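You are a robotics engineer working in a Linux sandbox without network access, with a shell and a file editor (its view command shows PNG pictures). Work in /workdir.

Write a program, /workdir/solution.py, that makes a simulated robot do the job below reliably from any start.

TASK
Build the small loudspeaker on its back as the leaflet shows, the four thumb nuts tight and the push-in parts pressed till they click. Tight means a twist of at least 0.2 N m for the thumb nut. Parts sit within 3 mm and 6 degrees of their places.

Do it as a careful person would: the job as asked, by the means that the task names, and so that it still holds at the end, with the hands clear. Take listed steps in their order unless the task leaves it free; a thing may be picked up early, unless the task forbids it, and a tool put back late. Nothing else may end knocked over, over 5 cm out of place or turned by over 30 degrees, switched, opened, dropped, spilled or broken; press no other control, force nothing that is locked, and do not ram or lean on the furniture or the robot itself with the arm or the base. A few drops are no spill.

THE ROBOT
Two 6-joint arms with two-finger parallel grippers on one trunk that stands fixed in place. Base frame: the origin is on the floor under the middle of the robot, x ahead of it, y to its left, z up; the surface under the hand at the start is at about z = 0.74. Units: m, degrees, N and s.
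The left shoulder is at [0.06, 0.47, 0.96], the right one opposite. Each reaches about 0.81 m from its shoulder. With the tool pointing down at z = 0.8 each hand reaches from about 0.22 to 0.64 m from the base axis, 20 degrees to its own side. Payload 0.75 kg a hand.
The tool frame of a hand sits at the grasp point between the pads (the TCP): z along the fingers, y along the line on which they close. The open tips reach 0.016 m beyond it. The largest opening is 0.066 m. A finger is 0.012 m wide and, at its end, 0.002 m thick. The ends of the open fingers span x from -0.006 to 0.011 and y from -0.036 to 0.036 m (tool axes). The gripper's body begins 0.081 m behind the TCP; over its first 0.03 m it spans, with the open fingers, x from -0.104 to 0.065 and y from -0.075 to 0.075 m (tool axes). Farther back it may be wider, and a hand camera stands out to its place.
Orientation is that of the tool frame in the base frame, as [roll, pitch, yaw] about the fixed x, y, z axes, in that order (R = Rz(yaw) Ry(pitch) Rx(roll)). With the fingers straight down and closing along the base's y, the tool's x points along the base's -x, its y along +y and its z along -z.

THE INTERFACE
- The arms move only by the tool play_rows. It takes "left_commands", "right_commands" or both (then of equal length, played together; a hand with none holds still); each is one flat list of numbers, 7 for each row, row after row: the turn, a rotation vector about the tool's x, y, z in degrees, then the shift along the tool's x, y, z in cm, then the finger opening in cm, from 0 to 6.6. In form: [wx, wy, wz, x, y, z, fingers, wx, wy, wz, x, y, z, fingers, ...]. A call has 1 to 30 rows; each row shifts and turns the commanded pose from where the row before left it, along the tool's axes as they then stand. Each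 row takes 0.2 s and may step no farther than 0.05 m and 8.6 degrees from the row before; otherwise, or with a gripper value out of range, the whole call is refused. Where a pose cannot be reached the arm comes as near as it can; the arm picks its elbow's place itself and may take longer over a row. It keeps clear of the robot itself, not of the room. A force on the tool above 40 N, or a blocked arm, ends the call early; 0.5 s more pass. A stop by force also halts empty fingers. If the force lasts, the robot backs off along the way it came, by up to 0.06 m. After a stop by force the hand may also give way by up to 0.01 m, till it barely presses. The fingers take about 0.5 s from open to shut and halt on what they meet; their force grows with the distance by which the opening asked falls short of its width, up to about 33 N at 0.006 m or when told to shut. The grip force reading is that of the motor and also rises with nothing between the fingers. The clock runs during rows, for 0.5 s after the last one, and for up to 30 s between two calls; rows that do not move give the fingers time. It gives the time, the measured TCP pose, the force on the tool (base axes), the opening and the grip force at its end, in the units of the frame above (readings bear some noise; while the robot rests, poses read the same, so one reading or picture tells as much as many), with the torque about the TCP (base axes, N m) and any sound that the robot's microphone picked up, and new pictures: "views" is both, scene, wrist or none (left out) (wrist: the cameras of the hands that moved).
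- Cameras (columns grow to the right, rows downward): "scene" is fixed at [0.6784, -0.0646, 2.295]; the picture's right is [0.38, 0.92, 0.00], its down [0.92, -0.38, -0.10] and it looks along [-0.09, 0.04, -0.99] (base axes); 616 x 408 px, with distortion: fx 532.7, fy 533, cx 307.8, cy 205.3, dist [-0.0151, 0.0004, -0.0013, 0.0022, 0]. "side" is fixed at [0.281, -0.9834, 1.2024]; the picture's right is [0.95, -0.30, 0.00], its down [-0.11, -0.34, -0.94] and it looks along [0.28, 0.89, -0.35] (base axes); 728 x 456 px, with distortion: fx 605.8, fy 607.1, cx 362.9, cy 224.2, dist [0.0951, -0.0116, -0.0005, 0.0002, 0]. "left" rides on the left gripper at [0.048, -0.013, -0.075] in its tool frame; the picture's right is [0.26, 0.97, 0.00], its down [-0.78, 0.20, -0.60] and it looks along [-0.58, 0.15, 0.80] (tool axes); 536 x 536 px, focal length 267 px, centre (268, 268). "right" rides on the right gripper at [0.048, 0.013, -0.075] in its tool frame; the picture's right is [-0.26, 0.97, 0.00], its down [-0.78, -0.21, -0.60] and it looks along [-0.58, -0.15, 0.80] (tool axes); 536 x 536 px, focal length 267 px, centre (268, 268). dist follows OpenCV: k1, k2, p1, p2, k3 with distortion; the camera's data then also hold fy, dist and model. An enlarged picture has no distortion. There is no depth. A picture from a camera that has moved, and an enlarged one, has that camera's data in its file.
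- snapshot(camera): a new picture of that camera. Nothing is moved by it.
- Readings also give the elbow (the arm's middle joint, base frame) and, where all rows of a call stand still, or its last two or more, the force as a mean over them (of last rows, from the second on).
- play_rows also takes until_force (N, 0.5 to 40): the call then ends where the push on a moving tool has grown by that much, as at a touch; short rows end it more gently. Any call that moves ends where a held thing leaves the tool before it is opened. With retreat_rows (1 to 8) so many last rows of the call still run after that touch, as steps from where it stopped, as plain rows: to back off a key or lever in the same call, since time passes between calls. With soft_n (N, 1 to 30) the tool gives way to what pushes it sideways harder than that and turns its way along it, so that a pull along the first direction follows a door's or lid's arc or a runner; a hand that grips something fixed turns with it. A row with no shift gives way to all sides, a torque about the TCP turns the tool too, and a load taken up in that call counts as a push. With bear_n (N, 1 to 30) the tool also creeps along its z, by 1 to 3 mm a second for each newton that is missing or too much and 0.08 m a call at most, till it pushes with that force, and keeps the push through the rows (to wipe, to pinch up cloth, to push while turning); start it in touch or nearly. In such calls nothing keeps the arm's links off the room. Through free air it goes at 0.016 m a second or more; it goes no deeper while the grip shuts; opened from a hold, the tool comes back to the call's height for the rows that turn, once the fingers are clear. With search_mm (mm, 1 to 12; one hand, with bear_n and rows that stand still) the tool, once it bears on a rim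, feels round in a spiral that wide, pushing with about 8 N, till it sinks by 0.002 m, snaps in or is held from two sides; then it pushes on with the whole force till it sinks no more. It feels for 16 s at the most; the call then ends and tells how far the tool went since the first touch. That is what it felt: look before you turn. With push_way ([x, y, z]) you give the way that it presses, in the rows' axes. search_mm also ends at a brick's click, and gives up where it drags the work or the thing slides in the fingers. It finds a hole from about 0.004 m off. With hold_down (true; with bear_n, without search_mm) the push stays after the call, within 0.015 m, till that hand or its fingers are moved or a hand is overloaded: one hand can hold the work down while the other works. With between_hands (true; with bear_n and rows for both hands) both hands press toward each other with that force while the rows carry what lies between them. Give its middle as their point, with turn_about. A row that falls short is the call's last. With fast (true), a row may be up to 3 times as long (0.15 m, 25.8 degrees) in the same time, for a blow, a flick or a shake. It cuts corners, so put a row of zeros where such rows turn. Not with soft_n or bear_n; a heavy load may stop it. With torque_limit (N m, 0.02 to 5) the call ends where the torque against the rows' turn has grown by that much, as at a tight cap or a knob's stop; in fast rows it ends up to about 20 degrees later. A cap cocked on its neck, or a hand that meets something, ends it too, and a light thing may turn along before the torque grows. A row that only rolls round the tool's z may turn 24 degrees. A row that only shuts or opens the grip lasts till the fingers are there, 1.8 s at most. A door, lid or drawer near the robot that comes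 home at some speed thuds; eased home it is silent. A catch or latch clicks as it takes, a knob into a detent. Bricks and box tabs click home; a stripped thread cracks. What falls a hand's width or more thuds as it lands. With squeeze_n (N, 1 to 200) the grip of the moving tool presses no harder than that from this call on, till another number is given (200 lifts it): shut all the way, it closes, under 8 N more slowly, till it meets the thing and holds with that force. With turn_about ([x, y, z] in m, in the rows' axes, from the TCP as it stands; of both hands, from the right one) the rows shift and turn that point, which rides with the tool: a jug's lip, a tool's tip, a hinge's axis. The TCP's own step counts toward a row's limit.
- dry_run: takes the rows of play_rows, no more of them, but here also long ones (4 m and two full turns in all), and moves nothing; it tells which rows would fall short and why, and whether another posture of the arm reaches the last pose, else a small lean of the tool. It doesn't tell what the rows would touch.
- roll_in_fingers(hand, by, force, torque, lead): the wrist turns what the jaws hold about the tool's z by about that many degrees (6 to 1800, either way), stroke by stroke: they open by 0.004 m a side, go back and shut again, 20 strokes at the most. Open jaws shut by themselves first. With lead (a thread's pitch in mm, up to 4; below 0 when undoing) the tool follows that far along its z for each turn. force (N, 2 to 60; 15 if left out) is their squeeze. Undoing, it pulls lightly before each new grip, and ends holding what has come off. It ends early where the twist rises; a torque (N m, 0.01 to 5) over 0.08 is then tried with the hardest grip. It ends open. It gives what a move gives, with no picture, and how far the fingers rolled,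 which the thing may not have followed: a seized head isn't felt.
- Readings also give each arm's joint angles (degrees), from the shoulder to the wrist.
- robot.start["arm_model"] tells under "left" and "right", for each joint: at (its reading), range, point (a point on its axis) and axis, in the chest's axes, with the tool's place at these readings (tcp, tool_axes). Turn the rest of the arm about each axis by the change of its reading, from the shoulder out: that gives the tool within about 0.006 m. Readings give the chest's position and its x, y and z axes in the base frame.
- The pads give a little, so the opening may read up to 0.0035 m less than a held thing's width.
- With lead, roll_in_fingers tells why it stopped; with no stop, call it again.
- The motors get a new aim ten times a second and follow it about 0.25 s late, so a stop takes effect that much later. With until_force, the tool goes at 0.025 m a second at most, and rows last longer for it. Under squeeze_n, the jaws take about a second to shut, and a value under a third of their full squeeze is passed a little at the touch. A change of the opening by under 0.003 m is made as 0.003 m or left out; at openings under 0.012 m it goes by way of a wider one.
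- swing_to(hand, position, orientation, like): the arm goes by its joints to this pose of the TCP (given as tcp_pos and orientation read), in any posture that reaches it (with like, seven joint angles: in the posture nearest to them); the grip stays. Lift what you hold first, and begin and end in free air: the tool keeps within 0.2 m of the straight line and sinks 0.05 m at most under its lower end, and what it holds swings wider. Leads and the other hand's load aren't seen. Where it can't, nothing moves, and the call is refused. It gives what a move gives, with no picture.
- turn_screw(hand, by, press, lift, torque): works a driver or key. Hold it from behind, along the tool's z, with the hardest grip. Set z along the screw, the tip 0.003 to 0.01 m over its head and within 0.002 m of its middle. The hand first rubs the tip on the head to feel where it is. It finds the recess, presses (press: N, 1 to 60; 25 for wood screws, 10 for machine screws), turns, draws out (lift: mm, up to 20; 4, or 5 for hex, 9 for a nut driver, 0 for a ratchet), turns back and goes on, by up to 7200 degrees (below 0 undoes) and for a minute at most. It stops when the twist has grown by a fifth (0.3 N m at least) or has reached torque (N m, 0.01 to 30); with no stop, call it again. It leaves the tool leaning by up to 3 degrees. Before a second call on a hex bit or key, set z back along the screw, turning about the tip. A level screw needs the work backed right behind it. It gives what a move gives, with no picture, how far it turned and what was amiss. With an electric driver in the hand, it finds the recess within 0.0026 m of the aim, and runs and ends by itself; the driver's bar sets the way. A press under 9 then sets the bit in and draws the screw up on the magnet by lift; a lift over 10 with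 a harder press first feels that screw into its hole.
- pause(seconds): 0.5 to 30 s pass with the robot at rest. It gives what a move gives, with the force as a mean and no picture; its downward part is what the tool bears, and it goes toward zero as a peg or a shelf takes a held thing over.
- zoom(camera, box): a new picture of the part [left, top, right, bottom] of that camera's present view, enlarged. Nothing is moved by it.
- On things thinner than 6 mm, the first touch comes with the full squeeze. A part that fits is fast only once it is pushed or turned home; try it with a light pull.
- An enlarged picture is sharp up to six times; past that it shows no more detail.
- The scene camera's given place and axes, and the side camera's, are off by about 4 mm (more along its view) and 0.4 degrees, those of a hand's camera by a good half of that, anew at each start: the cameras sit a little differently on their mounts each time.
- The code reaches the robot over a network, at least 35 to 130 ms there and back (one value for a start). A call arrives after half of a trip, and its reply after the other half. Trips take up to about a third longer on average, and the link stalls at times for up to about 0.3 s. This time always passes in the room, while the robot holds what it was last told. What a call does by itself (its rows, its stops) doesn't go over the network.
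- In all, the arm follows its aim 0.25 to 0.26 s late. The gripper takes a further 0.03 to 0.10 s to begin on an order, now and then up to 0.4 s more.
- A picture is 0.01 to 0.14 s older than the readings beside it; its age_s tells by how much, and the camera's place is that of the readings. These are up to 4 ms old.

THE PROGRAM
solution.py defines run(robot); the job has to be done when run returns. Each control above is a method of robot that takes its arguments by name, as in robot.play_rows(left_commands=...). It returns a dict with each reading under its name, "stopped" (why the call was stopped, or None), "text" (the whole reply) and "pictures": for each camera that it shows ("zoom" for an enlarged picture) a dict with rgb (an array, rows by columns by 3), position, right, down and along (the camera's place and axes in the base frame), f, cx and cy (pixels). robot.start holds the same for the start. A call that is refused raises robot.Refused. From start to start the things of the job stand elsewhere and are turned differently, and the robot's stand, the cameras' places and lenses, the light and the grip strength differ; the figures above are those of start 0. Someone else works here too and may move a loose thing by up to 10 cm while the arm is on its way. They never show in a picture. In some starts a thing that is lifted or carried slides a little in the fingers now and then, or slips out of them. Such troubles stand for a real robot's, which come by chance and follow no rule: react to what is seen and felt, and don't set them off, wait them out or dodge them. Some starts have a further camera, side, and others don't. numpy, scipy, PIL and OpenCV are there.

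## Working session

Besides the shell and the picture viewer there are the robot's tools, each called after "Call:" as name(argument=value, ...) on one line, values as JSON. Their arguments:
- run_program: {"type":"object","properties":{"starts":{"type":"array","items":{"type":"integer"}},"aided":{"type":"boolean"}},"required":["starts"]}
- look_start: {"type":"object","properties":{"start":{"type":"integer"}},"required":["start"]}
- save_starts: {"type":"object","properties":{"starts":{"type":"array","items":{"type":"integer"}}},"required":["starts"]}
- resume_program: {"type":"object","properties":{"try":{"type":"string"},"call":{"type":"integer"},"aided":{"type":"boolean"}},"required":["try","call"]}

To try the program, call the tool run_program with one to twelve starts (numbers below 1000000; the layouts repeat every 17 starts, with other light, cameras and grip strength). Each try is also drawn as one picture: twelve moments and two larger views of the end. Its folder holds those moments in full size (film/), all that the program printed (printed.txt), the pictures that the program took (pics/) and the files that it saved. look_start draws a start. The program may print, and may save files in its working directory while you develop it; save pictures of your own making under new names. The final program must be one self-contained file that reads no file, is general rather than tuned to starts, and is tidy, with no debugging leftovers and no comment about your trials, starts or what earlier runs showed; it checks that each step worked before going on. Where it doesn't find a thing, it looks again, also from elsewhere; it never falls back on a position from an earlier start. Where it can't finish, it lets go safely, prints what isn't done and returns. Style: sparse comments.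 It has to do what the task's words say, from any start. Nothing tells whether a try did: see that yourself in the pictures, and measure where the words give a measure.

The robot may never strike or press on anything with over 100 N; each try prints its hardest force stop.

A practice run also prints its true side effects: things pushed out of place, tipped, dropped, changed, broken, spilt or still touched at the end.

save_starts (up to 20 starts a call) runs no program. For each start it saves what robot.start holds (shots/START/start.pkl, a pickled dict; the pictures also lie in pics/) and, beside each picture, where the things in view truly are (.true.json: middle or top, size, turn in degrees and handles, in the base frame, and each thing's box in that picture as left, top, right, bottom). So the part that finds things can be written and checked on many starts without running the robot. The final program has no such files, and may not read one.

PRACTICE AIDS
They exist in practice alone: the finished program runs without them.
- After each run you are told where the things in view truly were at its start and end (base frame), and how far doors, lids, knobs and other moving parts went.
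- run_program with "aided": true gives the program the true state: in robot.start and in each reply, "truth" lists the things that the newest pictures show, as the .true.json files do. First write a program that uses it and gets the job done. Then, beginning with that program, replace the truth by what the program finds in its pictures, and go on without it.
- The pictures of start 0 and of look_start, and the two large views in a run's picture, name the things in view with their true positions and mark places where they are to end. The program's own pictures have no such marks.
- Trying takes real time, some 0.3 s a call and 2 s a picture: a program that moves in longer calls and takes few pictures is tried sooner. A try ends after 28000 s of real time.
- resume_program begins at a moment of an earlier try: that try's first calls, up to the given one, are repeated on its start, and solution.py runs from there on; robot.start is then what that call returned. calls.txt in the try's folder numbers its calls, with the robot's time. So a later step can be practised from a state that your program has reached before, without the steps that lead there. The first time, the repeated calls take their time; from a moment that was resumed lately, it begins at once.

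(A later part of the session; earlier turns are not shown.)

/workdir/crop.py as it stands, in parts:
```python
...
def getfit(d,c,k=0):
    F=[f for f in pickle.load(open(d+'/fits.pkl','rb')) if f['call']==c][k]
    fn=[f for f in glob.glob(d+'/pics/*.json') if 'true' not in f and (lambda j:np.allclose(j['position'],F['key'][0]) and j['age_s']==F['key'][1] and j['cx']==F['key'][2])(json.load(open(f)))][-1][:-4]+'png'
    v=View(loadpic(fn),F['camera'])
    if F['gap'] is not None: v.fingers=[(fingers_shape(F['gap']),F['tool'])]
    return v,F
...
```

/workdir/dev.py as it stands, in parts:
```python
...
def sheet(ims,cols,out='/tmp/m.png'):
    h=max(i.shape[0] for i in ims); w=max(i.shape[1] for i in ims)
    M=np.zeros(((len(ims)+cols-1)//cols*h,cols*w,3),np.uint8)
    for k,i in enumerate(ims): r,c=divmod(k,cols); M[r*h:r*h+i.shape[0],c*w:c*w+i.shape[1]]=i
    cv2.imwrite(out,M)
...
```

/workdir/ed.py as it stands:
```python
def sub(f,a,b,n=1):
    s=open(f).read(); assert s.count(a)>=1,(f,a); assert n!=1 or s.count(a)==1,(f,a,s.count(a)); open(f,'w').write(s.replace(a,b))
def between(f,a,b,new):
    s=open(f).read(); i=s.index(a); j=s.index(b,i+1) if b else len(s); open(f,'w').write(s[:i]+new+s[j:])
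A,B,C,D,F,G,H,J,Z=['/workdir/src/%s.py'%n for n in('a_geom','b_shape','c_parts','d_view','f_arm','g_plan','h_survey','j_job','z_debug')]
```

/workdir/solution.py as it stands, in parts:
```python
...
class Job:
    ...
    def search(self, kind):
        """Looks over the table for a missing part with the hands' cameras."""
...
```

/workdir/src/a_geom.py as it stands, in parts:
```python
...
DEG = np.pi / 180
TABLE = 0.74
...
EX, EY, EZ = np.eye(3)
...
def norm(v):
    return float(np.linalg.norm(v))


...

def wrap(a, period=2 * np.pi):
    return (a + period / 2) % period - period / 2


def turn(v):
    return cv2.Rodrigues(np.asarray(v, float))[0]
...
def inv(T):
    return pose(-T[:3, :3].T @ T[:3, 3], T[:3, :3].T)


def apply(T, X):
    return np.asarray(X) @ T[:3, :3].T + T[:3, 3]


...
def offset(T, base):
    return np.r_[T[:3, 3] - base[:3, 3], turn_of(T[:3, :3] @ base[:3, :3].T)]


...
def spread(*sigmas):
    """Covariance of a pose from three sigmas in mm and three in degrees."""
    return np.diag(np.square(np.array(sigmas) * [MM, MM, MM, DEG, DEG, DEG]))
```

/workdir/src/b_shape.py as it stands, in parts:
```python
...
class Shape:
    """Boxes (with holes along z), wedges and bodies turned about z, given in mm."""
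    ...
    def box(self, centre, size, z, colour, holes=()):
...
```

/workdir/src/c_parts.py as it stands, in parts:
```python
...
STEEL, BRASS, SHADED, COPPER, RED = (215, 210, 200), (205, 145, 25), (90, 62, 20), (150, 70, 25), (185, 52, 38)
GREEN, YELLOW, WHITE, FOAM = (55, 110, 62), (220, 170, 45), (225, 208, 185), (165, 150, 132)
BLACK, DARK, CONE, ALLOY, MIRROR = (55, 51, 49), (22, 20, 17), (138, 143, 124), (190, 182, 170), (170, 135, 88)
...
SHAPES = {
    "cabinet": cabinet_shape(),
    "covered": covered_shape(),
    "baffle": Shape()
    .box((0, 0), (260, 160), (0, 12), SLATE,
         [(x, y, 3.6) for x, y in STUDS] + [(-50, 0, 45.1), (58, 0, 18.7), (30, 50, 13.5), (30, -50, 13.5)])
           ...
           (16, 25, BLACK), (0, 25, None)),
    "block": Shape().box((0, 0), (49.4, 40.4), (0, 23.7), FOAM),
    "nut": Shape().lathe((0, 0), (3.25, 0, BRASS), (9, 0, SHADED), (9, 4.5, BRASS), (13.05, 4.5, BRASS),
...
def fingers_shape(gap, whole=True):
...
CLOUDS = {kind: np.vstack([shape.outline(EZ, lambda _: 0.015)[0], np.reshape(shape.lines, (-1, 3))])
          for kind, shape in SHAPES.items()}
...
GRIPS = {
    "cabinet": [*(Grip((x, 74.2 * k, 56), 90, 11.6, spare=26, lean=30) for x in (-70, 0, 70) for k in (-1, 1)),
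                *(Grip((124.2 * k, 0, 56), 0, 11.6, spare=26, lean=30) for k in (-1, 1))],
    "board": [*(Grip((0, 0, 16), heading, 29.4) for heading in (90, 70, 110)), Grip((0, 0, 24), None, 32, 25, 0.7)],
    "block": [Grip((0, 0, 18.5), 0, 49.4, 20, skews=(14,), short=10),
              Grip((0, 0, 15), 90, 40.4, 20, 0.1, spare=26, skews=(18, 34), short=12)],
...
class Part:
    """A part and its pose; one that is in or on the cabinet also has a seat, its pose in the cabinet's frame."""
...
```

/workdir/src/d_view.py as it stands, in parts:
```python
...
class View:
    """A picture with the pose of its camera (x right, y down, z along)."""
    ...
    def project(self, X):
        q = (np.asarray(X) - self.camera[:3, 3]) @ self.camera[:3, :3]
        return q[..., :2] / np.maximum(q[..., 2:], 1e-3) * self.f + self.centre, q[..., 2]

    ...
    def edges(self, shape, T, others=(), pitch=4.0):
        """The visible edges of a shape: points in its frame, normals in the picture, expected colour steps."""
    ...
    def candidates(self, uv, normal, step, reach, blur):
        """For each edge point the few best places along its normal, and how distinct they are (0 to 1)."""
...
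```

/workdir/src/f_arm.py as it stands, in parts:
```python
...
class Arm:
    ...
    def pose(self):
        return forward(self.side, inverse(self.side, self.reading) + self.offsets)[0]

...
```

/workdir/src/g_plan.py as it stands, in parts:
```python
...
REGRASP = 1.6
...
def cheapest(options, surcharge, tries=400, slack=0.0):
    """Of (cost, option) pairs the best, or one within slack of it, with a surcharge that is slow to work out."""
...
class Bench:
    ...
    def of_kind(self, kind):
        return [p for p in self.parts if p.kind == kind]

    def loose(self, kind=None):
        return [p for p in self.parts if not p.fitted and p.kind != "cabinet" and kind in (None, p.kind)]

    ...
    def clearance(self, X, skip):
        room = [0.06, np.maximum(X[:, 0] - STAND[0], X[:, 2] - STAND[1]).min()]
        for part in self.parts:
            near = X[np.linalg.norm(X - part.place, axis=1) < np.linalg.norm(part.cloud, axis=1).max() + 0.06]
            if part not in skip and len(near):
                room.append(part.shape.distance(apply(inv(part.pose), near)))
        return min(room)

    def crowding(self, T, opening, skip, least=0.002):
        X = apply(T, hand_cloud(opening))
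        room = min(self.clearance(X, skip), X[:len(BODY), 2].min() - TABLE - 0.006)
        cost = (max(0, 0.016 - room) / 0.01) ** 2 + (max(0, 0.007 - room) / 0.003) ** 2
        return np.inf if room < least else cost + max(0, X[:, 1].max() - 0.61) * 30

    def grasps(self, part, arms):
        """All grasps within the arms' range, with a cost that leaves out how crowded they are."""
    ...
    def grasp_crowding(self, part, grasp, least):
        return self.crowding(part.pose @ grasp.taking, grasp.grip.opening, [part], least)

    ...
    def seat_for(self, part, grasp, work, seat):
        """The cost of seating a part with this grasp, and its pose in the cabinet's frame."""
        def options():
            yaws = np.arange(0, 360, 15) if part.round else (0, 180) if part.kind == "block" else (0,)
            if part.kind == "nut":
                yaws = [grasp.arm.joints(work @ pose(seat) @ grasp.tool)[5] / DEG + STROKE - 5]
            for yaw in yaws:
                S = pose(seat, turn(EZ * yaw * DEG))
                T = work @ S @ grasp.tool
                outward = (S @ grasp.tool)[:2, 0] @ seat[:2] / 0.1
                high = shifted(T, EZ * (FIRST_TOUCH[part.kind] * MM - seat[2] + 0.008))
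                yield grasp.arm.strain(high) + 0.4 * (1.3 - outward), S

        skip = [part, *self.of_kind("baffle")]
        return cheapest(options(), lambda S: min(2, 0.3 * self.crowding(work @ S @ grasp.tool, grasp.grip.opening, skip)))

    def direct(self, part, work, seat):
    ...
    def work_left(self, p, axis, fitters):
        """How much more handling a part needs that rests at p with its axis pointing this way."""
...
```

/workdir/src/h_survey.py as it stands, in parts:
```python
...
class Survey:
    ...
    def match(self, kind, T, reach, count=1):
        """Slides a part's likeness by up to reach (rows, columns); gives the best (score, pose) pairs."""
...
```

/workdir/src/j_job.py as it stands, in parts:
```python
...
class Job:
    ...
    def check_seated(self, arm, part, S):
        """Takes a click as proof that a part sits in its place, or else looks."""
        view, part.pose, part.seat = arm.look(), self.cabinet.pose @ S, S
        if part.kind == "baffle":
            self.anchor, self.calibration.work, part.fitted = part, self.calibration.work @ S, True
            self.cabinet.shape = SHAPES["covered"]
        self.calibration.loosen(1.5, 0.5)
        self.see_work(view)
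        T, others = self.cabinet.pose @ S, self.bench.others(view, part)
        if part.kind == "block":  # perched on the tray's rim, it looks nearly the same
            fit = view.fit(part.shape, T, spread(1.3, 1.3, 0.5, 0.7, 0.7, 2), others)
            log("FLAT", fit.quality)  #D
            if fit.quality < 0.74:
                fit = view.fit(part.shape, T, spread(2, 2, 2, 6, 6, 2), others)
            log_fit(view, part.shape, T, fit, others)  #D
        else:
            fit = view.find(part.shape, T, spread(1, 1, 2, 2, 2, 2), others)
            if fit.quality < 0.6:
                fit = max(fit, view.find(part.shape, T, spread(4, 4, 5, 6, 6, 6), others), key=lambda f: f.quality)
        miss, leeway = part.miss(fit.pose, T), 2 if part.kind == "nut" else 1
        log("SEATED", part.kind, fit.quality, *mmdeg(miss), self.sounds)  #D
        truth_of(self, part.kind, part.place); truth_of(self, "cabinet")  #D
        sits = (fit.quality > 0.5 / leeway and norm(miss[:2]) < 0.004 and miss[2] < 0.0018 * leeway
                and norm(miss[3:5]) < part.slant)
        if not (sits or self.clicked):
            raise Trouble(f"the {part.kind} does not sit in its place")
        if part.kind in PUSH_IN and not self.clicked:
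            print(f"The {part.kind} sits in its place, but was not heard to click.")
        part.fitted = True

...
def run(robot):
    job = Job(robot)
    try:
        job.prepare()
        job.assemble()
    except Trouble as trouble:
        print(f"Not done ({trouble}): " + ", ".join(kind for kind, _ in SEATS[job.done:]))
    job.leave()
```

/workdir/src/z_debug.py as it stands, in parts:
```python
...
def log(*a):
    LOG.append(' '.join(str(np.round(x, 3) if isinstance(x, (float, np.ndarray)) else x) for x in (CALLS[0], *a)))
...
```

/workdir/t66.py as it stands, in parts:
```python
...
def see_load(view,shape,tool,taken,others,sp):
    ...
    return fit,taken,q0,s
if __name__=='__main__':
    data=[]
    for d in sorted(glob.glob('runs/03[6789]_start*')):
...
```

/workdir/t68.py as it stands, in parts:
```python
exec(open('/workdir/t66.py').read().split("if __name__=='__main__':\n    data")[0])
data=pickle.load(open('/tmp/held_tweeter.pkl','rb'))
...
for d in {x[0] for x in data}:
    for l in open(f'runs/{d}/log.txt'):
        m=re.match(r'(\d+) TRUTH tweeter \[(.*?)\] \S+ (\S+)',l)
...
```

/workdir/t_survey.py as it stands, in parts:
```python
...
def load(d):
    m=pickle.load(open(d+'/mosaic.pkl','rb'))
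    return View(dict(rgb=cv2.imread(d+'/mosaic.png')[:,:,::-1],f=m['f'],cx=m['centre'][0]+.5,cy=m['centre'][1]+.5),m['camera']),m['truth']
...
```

View /tmp/m.png

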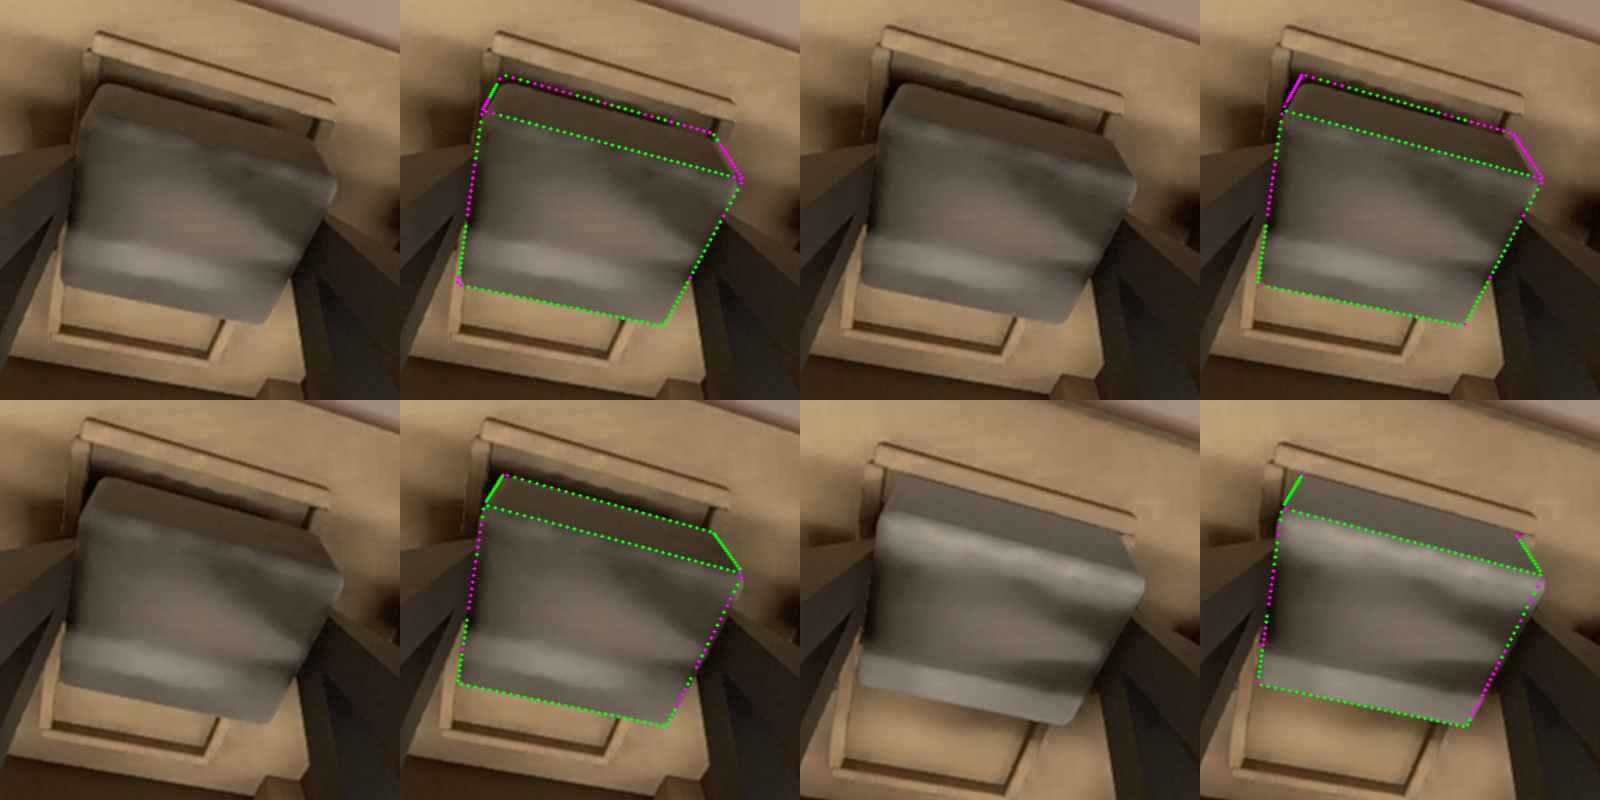

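```bash
cd /workdir; python3 t66.py block; cat > t69.py <<'EOF'
exec(open('/workdir/t66.py').read().split("if __name__=='__main__':\n    data")[0])
data=pickle.load(open('/tmp/held_block.pkl','rb'))
data=[x for x in data if x[0][:3] in ('038','039')]
TR={}
for d in {x[0] for x in data}:
    for l in open(f'runs/{d}/log.txt'):
        m=re.match(r'(\d+) TRUTH block \[(.*?)\] \S+ (\S+)',l)
        if m: TR[d,int(m[1])]=np.array(m[2].split(','),float),float(m[3])
def model(a,b,z0,z1,inset):
    s=Shape().box((0,0),(a,b),(z0,z1),FOAM)
    return s.box((0,0),(a-inset,b-inset),(0,z0),FOAM) if z0 else s
for par in eval(sys.argv[1]):
    sh=SHAPES['block']=model(*par); last=None; E=[];Q=[];S=0;H=[]
    for d,c,g,F,p in data:
        if (d,g)!=last: taken=first=inv(F['tool'])@F['prior']; last=(d,g)
        v=View(p,F['camera']); v.fingers=[(fingers_shape(F['gap']),F['tool'])]
        fit,taken,q0,s=see_load(v,sh,F['tool'],taken,[(SHAPES[k],T) for k,T in F['others']],spread(4,.8,4,3,8,3)); S+=bool(s)
        Q.append(fit.quality); hold=inv(F['tool'])@fit.pose; o=offset(hold,first)
        if first[2,2]<-.99: H.append(np.r_[o[:3]*1000,o[3:]/DEG])
        if (d,c) in TR: E.append(np.arccos(fit.pose[2,2])/DEG-TR[d,c][1])
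    H=np.array(H); print(par,'q %.3f'%np.mean(Q),'slid',S,len(H),'bias',np.median(H,0),'iqr',np.subtract(*np.percentile(H,[84,16],axis=0))/2,'tilt err',np.percentile(E,[16,50,84]),flush=True)
EOF
(python3 t69.py "[(49.4,40.4,0,23.7,0),(49.4,40.4,3,23.7,7)]" & python3 t69.py "[(49.4,40.4,2,23.7,5),(49.4,40.4,4,23.7,9)]"; wait)
```

```text
689
(49.4, 40.4, 0, 23.7, 0) q 0.768 slid 24 341 bias [-0.98  0.08  1.08 -0.   -1.74 -0.05] iqr [0.74 0.18 0.83 0.4  1.22 0.27] tilt err [-2.8  -1.69  0.78]
(49.4, 40.4, 2, 23.7, 5) q 0.753 slid 11 341 bias [-0.42  0.03  0.67  0.1  -1.01 -0.01] iqr [0.53 0.13 0.61 0.22 0.82 0.19] tilt err [-1.93 -1.31  0.77]
(49.4, 40.4, 3, 23.7, 7) q 0.751 slid 11 341 bias [-0.11 -0.02  0.45  0.1  -0.57 -0.05] iqr [0.51 0.11 0.52 0.23 0.78 0.19] tilt err [-1.49 -0.92  0.54]
(49.4, 40.4, 4, 23.7, 9) q 0.745 slid 11 341 bias [ 0.19 -0.07  0.24  0.13 -0.12 -0.04] iqr [0.51 0.12 0.54 0.25 0.69 0.19] tilt err [-1.09 -0.49  0.35]
```

```bash
cd /workdir; (python3 t69.py "[(49.4,40.4,4.5,23.7,10),(49.4,40,3.5,23.7,8),(50,40.4,4,23.7,9)]" & python3 t69.py "[(49.4,40.4,4,23.2,9),(48.8,40.4,4,23.7,9),(49.4,40.8,4.5,23.7,10)]"; wait)
```

```text
(49.4, 40.4, 4, 23.2, 9) q 0.744 slid 9 341 bias [ 0.3  -0.07 -0.31  0.15  0.08 -0.05] iqr [0.49 0.12 0.53 0.29 0.7  0.2 ] tilt err [-0.89 -0.24  0.41]
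(49.4, 40.4, 4.5, 23.7, 10) q 0.744 slid 7 341 bias [ 0.33 -0.11  0.13  0.18  0.08 -0.03] iqr [0.5  0.12 0.52 0.28 0.66 0.19] tilt err [-0.87 -0.23  0.42]
(48.8, 40.4, 4, 23.7, 9) q 0.749 slid 9 341 bias [ 0.37 -0.06 -0.07 -0.03 -0.06 -0.07] iqr [0.55 0.14 0.6  0.25 0.78 0.18] tilt err [-0.97 -0.43  0.39]
(49.4, 40, 3.5, 23.7, 8) q 0.739 slid 13 341 bias [ 0.21 -0.13 -0.01  0.25 -0.57 -0.01] iqr [0.51 0.14 0.54 0.3  0.75 0.19] tilt err [-1.51 -0.78  0.48]
(49.4, 40.8, 4.5, 23.7, 10) q 0.748 slid 10 341 bias [ 0.19 -0.02  0.44  0.03  0.3  -0.07] iqr [0.5  0.1  0.5  0.22 0.65 0.19] tilt err [-0.63 -0.13  0.47]
(50, 40.4, 4, 23.7, 9) q 0.718 slid 15 341 bias [ 0.03 -0.08  0.62  0.39 -0.23  0.05] iqr [0.51 0.18 0.64 0.32 0.8  0.22] tilt err [-1.23 -0.44  0.46]
```

```bash
cd /workdir; cat > t70.py <<'EOF'
"""check_seated of blocks, old and new model"""
exec(open('/workdir/t66.py').read().split("if __name__=='__main__':\n    data")[0])
old=SHAPES['block']; new=Shape().box((0,0),(49.4,40.6),(4.5,23.7),FOAM).box((0,0),(39.4,30.6),(0,4.5),FOAM)
R=[]
for d in sorted(glob.glob('runs/03[6789]_start*')):
    L=open(d+'/log.txt').read().splitlines()
    for i,l in enumerate(L):
        if 'SEATED block' in l:
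            c=int(l.split()[0]); m=re.match(r'(\d+) TRUTH block \[(.*?)\] \S+ (\S+)',L[i+1]); tilt=float(m[3]) if m else -1
            v,F=getfit(d,c,-1); T=F['prior']; out=[]
            for sh in (old,new):
                SHAPES['block']=sh; others=[(SHAPES[k],X) for k,X in F['others']]
                fit=v.fit(sh,T,spread(1.3,1.3,.5,.7,.7,2),others); q=fit.quality
                if q<.74: fit=v.fit(sh,T,spread(2,2,2,6,6,2),others)
                miss=Part('block',T).miss(fit.pose,T)
                out+=[q,fit.quality,miss[2]*1000,norm(miss[3:5])/DEG,fit.quality>.5 and norm(miss[:2])<.004 and miss[2]<.0018 and norm(miss[3:5])<4.5*DEG]
            R.append([tilt,*out])
            if tilt!=0 or not(out[4] and out[9]): print(d,c,np.array(R[-1]))
R=np.array(R); ok=R[:,0]==0; print(len(R)); print(np.percentile(R[ok],[0,5,50,95,100],axis=0))
EOF
python3 t70.py & (for k in nut; do python3 t66.py $k; done); wait
```

```text
runs/037_start131 270 [ 0.    0.63  0.94 -1.56  5.29  0.    0.9   0.9  -0.52  0.37  1.  ]
runs/037_start132 280 [178.     0.86   0.86  -0.05   0.12   1.     0.9    0.9   -0.18   0.2    1.  ]
runs/037_start135 242 [9.   0.66 0.86 1.12 7.09 0.   0.63 0.86 1.32 7.74 0.  ]
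runs/037_start141 202 [180.     0.88   0.88  -0.21   0.08   1.     0.86   0.86  -0.23   0.56   1.  ]
runs/039_start155 178 [ 8.    0.66  0.86 -0.23  6.1   0.    0.59  0.83  1.25  7.84  0.  ]
runs/039_start162 118 [9.   0.5  0.85 1.51 7.4  0.   0.41 0.84 2.67 9.09 0.  ]
94
[[ 0.    0.63  0.79 -1.56  0.02  0.    0.75  0.75 -0.62  0.04  1.  ]
 [ 0.    0.81  0.81 -0.46  0.08  1.    0.79  0.79 -0.58  0.08  1.  ]
 [ 0.    0.87  0.87 -0.13  0.3   1.    0.88  0.88 -0.13  0.25  1.  ]
 [ 0.    0.92  0.92  0.19  0.87  1.    0.93  0.93  0.22  0.71  1.  ]
 [ 0.    0.94  0.94  0.37  5.29  1.    0.93  0.93  0.31  1.15  1.  ]]
1263
```

```bash
cd /workdir; python3 - <<'EOF'
from ed import *
sub(C,'''Shape().box((0, 0), (49.4, 40.4), (0, 23.7), FOAM),''','''Shape().box((0, 0), (49.4, 40.6), (4.5, 23.7), FOAM).box((0, 0), (39.4, 30.6), (0, 4.5), FOAM),''')
sub(J,"if fit.quality < 0.74:","if fit.quality < 0.76:")
EOF
cat > t71.py <<'EOF'
exec(open('/workdir/t66.py').read().split("if __name__=='__main__':\n    data")[0])
data=pickle.load(open('/tmp/held_nut.pkl','rb'))
data=[x for x in data if x[0][:3] in ('039',)]
ims=[]
for d,c,g,F,p in data[::37][:12]:
    v=View(p,F['camera']); v.fingers=[(fingers_shape(F['gap']),F['tool'])]
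    uv=np.clip(v.project(apply(F["pose"],CLOUDS[F["kind"]]))[0],0,v.size); c0=(uv.min(0)+uv.max(0))/2; w=min(np.ptp(uv,axis=0).max()*.65,268); size=300; s=size/2/w
    im=cv2.warpAffine((255*(v.rgb[:,:,::-1]/255)**.8).astype(np.uint8),np.array([[s,0,size/2-s*c0[0]],[0,s,size/2-s*c0[1]]]),(size,size),flags=cv2.INTER_CUBIC)
    P,nn,st=v.edges(SHAPES['nut'],F['pose']); u=v.project(apply(F['pose'],P))[0]; pl,di=v.candidates(u,nn,st,3,.7); ok=((np.abs(pl)<1.2)*di).max(1)>.2
    for p,o in zip((u-c0)*s+size/2,ok): cv2.circle(im,tuple(int(x) for x in p*16),20,(0,255,0) if o else (255,0,255),-1,cv2.LINE_AA,4)
    ims.append(im)
sheet(ims,5)
EOF
python3 t71.py; grep -h -B3 "AGAIN" runs/03[689]_start*/log.txt | grep "MISS" | cut -c1-70 | head -40;  grep -h "FED nut" runs/03[689]_start*/log.txt | wc -l
```

```text
139
```

View /tmp/m.png

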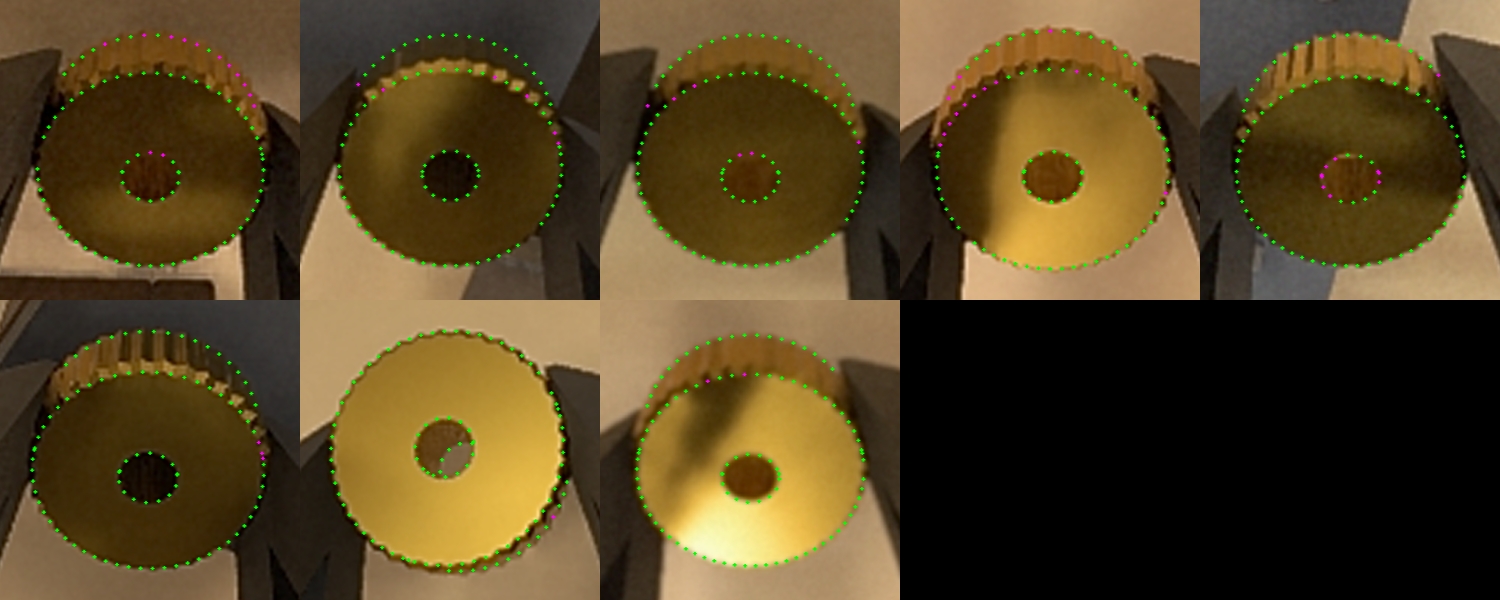

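```bash
cd /workdir; (timeout 500 python3 t_survey.py 2>&1 | tail -30) & (python3 build.py; wc -l solution.py; awk 'length>120' solution.py | wc -l; awk 'length>124{print FILENAME": "FNR": "length}' solution.py; python3 -m pyflakes solution.py 2>&1 | head; grep -n "#" solution.py | cut -c1-170; cat build.py; timeout 400 python3 smoke.py 1 12 2>&1 | tail); wait
```

```text
2056 lines
2056 solution.py
17
solution.py: 584: 126
solution.py: 699: 126
solution.py: 1130: 126
solution.py: 1153: 128
python3.13: No module named pyflakes
15:STAND = (0.19, 0.83)  # the front and the top of the robot's stand
29:# ---------------------------------------------------------------- geometry
119:# ---------------------------------------------------------------- shapes
356:# Degrees by which a part that has fallen over lies tipped, and the colour by which it is seen on other things.
359:# In the leaflet's order: where each part's foot goes, in the cabinet's frame (mm).
364:# Height of each part's foot when it first meets the work (mm).
368:# The parts that click in: height of the face that the fingertips may press on, and their opening for it (mm).
370:# Degrees by which a part is turned to and fro to find its seat.
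372:# Degrees by which a seated part may seem to lean.
374:# The wrist's range for a stroke on a nut, how far a nut surely runs free and how far in all (degrees).
426:# ---------------------------------------------------------------- seeing
461:        depth[(owner < 0) & (self.on_plane(uv, TABLE)[:, 0] < STAND[0])] = 0  # edges against the stand don't count
480:        # Foam, white and bright metal may be darker or lighter than anything but black, the baffle than anything but wood.
603:# ---------------------------------------------------------------- arm kinematics
637:# ---------------------------------------------------------------- moving the arms
645:    # Every descent starts with the joints set off like this, so that their friction always acts the same way.
647:    # How far the command leads the joints while they rise or the wrist rolls; the shoulder's is per metre of reach.
649:    GIVE = np.radians([0, 0.42, 0.4, 0, 0.8, 0])  # of each joint, per N m
917:# ---------------------------------------------------------------- planning
923:GYRATION = 0.085  # the mean lever of the table's friction on the cabinet
1036:            nested = part.seat is not None and tilt == 0  # the fingertips may have to touch what it has fallen on
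1225:# ---------------------------------------------------------------- finding the parts
1228:# Largest first: how many there are of each part, and by which angles it may lie tipped.
1436:# ---------------------------------------------------------------- the job
1445:        self.upset, self.missed = {}, []  # where parts of each kind may have fallen; parts that could not be taken
1454:    # ------------------------------------------------------------ moving about
1484:    # ------------------------------------------------------------ looking
1542:            middle = view.on_plane(view.size * (0.5, 0.25), TABLE)[0, :2]  # the fingers hide the lower half
1592:        start = shifted(fit.pose, EZ * 0.006)  # the baffle may lie on its rest
1644:    # ------------------------------------------------------------ handling
1793:    # ------------------------------------------------------------ fitting
1848:            if self.enter(arm, S, k > 1 or part.kind != "block"):  # wiggling may tip a block in the fingers
1948:        if part.kind == "block":  # perched on the tray's rim, it looks nearly the same
2010:    # ------------------------------------------------------------ the whole
"""build.py [dev patch file] [ck=path]: makes solution.py; with no argument, the final one."""
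import sys,glob,re,base64
args=sys.argv[1:]
src=''.join(open(f).read() for f in sorted(glob.glob('/workdir/src/[a-y]_*.py')))
if args:
    src+=open('/workdir/src/z_debug.py').read()
    ck=[a[3:] for a in args if a.startswith('ck=')]
    src+='\nRESUME=%r\n'%((int(re.findall(r'ck_(\d+)',ck[0])[0]),base64.b64encode(open(ck[0],'rb').read())) if ck else None,)
    for a in args:
        if not a.startswith('ck='): src+='\n'+open(a).read()
else: src=''.join(l for l in src.splitlines(True) if not l.rstrip().endswith('#D'))
open('/workdir/solution.py','w').write(src); compile(src,'solution.py','exec'); print(len(src.splitlines()),'lines')
troubles 0 cpu 19
1 time 895 calls 535 pics 114


troubles 0 cpu 16
12 time 861 calls 509 pics 108


18 cab 1.13 baf 1.27 woo 1.35 boa 1.29 ven 1.43 ven 1.4 twe 1.35 blo 1.37 blo 1.35 nut 1.27 nut 1.2 nut 0.99 nut 0.97 kno 1.34 16s
19 cab 1.2 baf 1.36 woo 1.37 boa 1.43 ven 1.44 ven 1.42 twe 1.29 blo 1.39 blo 1.38 nut 1.36 nut 1.26 nut 1.24 nut 1.15 kno 1.31 15s
20 cab 1.25 baf 1.22 woo 1.35 boa 1.34 ven 1.36 ven 1.32 twe 1.3 blo 1.38 blo 1.33 nut 1.32 nut 1.31 nut 1.21 nut 1.2 kno 1.23 16s
21 cab 1.24 baf 1.32 woo 1.33 boa 1.36 ven 1.41 ven 1.38 twe 1.3 blo 1.34 blo 1.34 nut 1.33 nut 1.25 nut 1.21 nut 1.18 kno 1.25 16s
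22 cab 1.21 baf 1.31 woo 1.36 boa 1.37 ven 1.39 ven 1.39 twe 1.26 blo 1.38 blo 1.38 nut 1.28 nut 1.28 nut 1.12 nut 1.1 kno 1.27 15s
23 cab 1.18 baf 1.29 woo 1.35 boa 1.25 ven 1.4 ven 1.38 twe 1.27 blo 1.37 blo 1.35 nut 1.32 nut 1.24 nut 1.18 MISS nut kno 1.22 14s
24 cab 1.18 baf 1.34 woo 1.4 boa 1.32 ven 1.44 ven 1.4 twe 1.23 blo 1.4 blo 1.37 nut 1.35 nut 1.32 nut 1.26 MISS nut kno 1.3 15s
25 cab 1.19 baf 1.34 woo 1.37 boa 1.37 ven 1.42 ven 1.38 twe 1.27 blo 1.35 MISS block nut 1.42 nut 1.34 nut 1.25 kno 1.31 15s
26 cab 1.27 baf 1.32 woo 1.36 boa 1.39 ven 1.42 ven 1.37 twe 1.27 blo 1.33 blo 1.21 nut 1.3 nut 1.3 nut 1.25 nut 1.18 kno 1.37 15s
27 cab 1.26 baf 1.36 woo 1.37 boa 1.35 ven 1.4 ven 1.4 twe 1.29 blo 1.39 blo 1.38 nut 1.29 nut 1.28 nut 1.25 kno 1.35 15s
28 cab 1.23 baf 1.28 woo 1.35 boa 1.15 ven 1.42 ven 1.38 twe 1.24 blo 1.35 blo 1.35 nut 1.25 nut 1.24 nut 1.23 nut 1.21 kno 1.2 16s
29 cab 1.28 baf 1.13 woo 1.36 boa 1.41 ven 1.38 ven 1.37 twe 1.23 blo 1.34 blo 1.31 nut 1.33 nut 1.32 nut 1.22 MISS nut kno 1.32 16s
30 cab 1.19 baf 1.32 woo 1.36 boa 1.39 ven 1.38 ven 1.32 twe 1.26 blo 1.37 blo 1.36 nut 1.32 nut 1.31 nut 1.29 nut 1.23 kno 1.25 15s
31 cab 1.12 baf 1.32 woo 1.37 boa 1.21 ven 1.4 ven 1.4 twe 1.23 blo 1.39 blo 1.36 nut 1.29 nut 1.26 nut 1.21 nut 1.08 kno 1.18 15s
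32 cab 1.19 baf 1.29 woo 1.37 boa 1.39 ven 1.41 ven 1.31 twe 1.19 blo 1.35 blo 1.35 nut 1.25 nut 1.2 nut 1.19 nut 1.17 kno 1.19 15s
33 cab 1.25 baf 1.37 woo 1.35 boa 1.41 ven 1.4 ven 1.38 twe 1.26 blo 1.39 blo 1.38 nut 1.22 nut 1.22 nut 1.18 nut 1.17 kno 1.21 16s
34 cab 1.29 baf 1.32 woo 1.34 boa 1.41 ven 1.4 ven 1.37 twe 1.26 blo 1.36 blo 1.34 nut 1.28 nut 1.27 nut 1.26 nut 1.22 kno 1.21 16s
```

```bash
cd /workdir; awk 'length>120 && !/#D$/ {print FILENAME":"FNR": "$0}' src/[a-y]_*.py; python3 - <<'EOF'
import ast,re,collections
s=open('solution.py').read(); t=ast.parse(s)
words=collections.Counter(re.findall(r'[A-Za-z_]\w*',s))
print([w for w,n in words.items() if n==1 and (re.search(r'(def|class) '+w+r'\b',s) or re.search(r'\b'+w+r'\b[^\n(]* = ',s) and (w.isupper() or 'self.'+w in s))])
for f in ast.walk(t):
    if isinstance(f,ast.FunctionDef):
        st={n.id for n in ast.walk(f) if isinstance(n,ast.Name) and isinstance(n.ctx,ast.Store)}|{a.arg for a in f.args.args}
        ld={n.id for n in ast.walk(f) if isinstance(n,ast.Name) and isinstance(n.ctx,ast.Load)}
        u=st-ld-{'_','self'}
        if u: print(f.name,u)
print([ (w) for w in set(re.findall(r'\.(\w+)',s)) if len(re.findall(r'\.'+w+r'\b',s))==1 and re.search(r'self\.'+w+r'\b[^\n]*= ',s) and 'def '+w not in s])
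print('Stopped',s.count('Stopped'))
EOF
```

```text
src/c_parts.py:130: TINT = {"board": GREEN, "block": FOAM, "nut": (235, 195, 70), "tweeter": ALLOY, "woofer": CONE, "vent": RED, "knob": WHITE}
src/d_view.py:56:                 & ((owner[2:] <= 0) | (depth[2:] > z - slack)).all(0) & ((close * far).sum(1) > 0.3 * (far * far).sum(1)))
src/d_view.py:57:         # Foam, white and bright metal may be darker or lighter than anything but black, the baffle than anything but wood.
src/d_view.py:162:             fits += [self.fit(shape, T, spread(4, 4, 5, 9, 9, 9), others) for T, _ in sorted(starts, key=lambda s: -s[1])[:3]]
src/f_arm.py:67:         return stretch + max(0, q[1] - 67.5) + max(0, 16 - q[4]) / 6 + (q[3] / 90) ** 2 + (max(0, abs(q[5]) - 110) / 100) ** 2
src/g_plan.py:72:         return [(p.shape, p.pose) for p, uv in seen if (uv.min(0) < box.max(0)).all() and (uv.max(0) > box.min(0)).all()]
src/g_plan.py:146:         return cheapest(options(), lambda S: min(2, 0.3 * self.crowding(work @ S @ grasp.tool, grasp.grip.opening, skip)))
src/g_plan.py:155:         return cheapest(options, lambda g: self.grasp_crowding(part, g, least) + self.seat_for(part, g, work, seat)[0])[1]
src/g_plan.py:216:             covered = sum((np.abs((p.place - spots) @ rest[:3, :2]) < part.cloud[:, :2].max(0) + p.cloud[:, :2].max() + 0.016)
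src/g_plan.py:222:             cost = (np.where(gap > 0.012, (np.clip(0.045 - gap, 0, None) / 0.03) ** 2, np.inf) + REGRASP * covered + tried
src/g_plan.py:239:                 useful = [g for g in self.grasps(moved, fitters if last else self.arms) if g.grip.penalty == last * g.tilt == 0]
src/g_plan.py:241:                 useful = [g for g in self.grasps(moved, self.arms) if g.tool[2, 2] < (0.83 if moved.inverted else -0.55)]
src/g_plan.py:266:         owners = {kind: [min(self.arms, key=lambda arm: arm.radius(p.place)) for p in self.loose(kind)] for kind in GRIPS}
src/h_survey.py:81:         ground = sum(w * cv2.GaussianBlur(np.dstack([small * woody, woody]), (0, 0), s) for s, w in ((7, 1), (35, 0.02)))
src/h_survey.py:214:         _, labels, stats, _ = cv2.connectedComponentsWithStats(np.uint8((np.hypot(*np.gradient(smooth)) > 0.025) > known))
src/j_job.py:44:             if all(X[:, 2].min() > TABLE + 0.03 and self.bench.clearance(np.vstack([X, X - 0.016 * EZ]), [arm.load]) > 0.012
src/j_job.py:367:             part = min(bench.loose(kind), key=lambda p: (p.seat is None, bench.work_left(p.place, p.pose[:3, 2], fitters)))
['wrap']
[]
Stopped 3
```

```bash
cd /workdir; cat > p7.py <<'EOF'
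from ed import *
sub(A,'''def wrap(a, period=2 * np.pi):
    return (a + period / 2) % period - period / 2


''','')
sub(C,'''"woofer": CONE, "vent": RED, "knob": WHITE}''','''"woofer": CONE, "vent": RED,
        "knob": WHITE}''')
sub(D,'''                & ((owner[2:] <= 0) | (depth[2:] > z - slack)).all(0) & ((close * far).sum(1) > 0.3 * (far * far).sum(1)))
        # Foam, white and bright metal may be darker or lighter than anything but black, the baffle than anything but wood.
''','''                & ((owner[2:] <= 0) | (depth[2:] > z - slack)).all(0)
                & ((close * far).sum(1) > 0.3 * (far * far).sum(1)))
        # Foam, white and bright metal are surely lighter only than black, the baffle surely darker only than wood.
''')
sub(D,'''            fits += [self.fit(shape, T, spread(4, 4, 5, 9, 9, 9), others) for T, _ in sorted(starts, key=lambda s: -s[1])[:3]]
''','''            starts.sort(key=lambda s: -s[1])
            fits += [self.fit(shape, T, spread(4, 4, 5, 9, 9, 9), others) for T, _ in starts[:3]]
''')
sub(F,'''        return stretch + max(0, q[1] - 67.5) + max(0, 16 - q[4]) / 6 + (q[3] / 90) ** 2 + (max(0, abs(q[5]) - 110) / 100) ** 2
''','''        wrist = max(0, 16 - q[4]) / 6 + (q[3] / 90) ** 2 + (max(0, abs(q[5]) - 110) / 100) ** 2
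        return stretch + max(0, q[1] - 67.5) + wrist
''')
sub(G,'''        return [(p.shape, p.pose) for p, uv in seen if (uv.min(0) < box.max(0)).all() and (uv.max(0) > box.min(0)).all()]
''','''        return [(p.shape, p.pose) for p, uv in seen if ((uv.min(0) < box.max(0)) & (uv.max(0) > box.min(0))).all()]
''')
sub(G,'''        skip = [part, *self.of_kind("baffle")]
        return cheapest(options(), lambda S: min(2, 0.3 * self.crowding(work @ S @ grasp.tool, grasp.grip.opening, skip)))
''','''        skip, opening = [part, *self.of_kind("baffle")], grasp.grip.opening
        return cheapest(options(), lambda S: min(2, 0.3 * self.crowding(work @ S @ grasp.tool, opening, skip)))
''')
sub(G,'''        return cheapest(options, lambda g: self.grasp_crowding(part, g, least) + self.seat_for(part, g, work, seat)[0])[1]
''','''        return cheapest(options,
                        lambda g: self.grasp_crowding(part, g, least) + self.seat_for(part, g, work, seat)[0])[1]
''')
sub(G,'''            covered = sum((np.abs((p.place - spots) @ rest[:3, :2]) < part.cloud[:, :2].max(0) + p.cloud[:, :2].max() + 0.016)
                          .all(1) for p in movable) * (gap <= 0.012)
''','''            half = part.cloud[:, :2].max(0) + 0.016
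            covered = sum((np.abs((p.place - spots) @ rest[:3, :2]) < half + p.cloud[:, :2].max()).all(1)
                          for p in movable) * (gap <= 0.012)
''')
sub(G,'''np.inf) + REGRASP * covered + tried
                    + left + 1.5''','''np.inf)
                    + REGRASP * covered + tried + left + 1.5''')
sub(G,'''                useful = [g for g in self.grasps(moved, fitters if last else self.arms) if g.grip.penalty == last * g.tilt == 0]
            else:
                useful = [g for g in self.grasps(moved, self.arms) if g.tool[2, 2] < (0.83 if moved.inverted else -0.55)]
''','''                arms = fitters if last else self.arms
                useful = [g for g in self.grasps(moved, arms) if g.grip.penalty == last * g.tilt == 0]
            else:
                steepness = 0.83 if moved.inverted else -0.55
                useful = [g for g in self.grasps(moved, self.arms) if g.tool[2, 2] < steepness]
''')
sub(G,'''for p in self.loose(kind)] for kind in GRIPS}''','''for p in self.loose(kind)]
                  for kind in GRIPS}''')
sub(H,'''        ground = sum(w * cv2.GaussianBlur(np.dstack([small * woody, woody]), (0, 0), s) for s, w in ((7, 1), (35, 0.02)))
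''','''        weighted = np.dstack([small * woody, woody])
        ground = cv2.GaussianBlur(weighted, (0, 0), 7) + 0.02 * cv2.GaussianBlur(weighted, (0, 0), 35)
''')
sub(H,'''        _, labels, stats, _ = cv2.connectedComponentsWithStats(np.uint8((np.hypot(*np.gradient(smooth)) > 0.025) > known))
''','''        steep = np.hypot(*np.gradient(smooth)) > 0.025
        _, labels, stats, _ = cv2.connectedComponentsWithStats(np.uint8(steep > known))
''')
sub(J,'''            if all(X[:, 2].min() > TABLE + 0.03 and self.bench.clearance(np.vstack([X, X - 0.016 * EZ]), [arm.load]) > 0.012
                   for X in way):
''','''            if all(X[:, 2].min() > TABLE + 0.03
                   and self.bench.clearance(np.vstack([X, X - 0.016 * EZ]), [arm.load]) > 0.012 for X in way):
''')
sub(J,'''            part = min(bench.loose(kind), key=lambda p: (p.seat is None, bench.work_left(p.place, p.pose[:3, 2], fitters)))
''','''            part = min(bench.loose(kind),
                       key=lambda p: (p.seat is None, bench.work_left(p.place, p.pose[:3, 2], fitters)))
''')
sub(J,'''    except Trouble as trouble:
        print(f"Not done''','''    except Exception as trouble:
        print(f"Not done''')
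EOF
python3 p7.py; awk 'length>120 && !/#D$/ {print FILENAME":"FNR": "$0}' src/[a-y]_*.py; grep -n "wrap(" src/*.py; timeout 400 python3 smoke.py 1 12 2>&1 | tail; python3 build.py x0.py
```

```text
troubles 0 cpu 19
1 time 895 calls 535 pics 114


troubles 0 cpu 16
12 time 861 calls 509 pics 108


2197 lines
```

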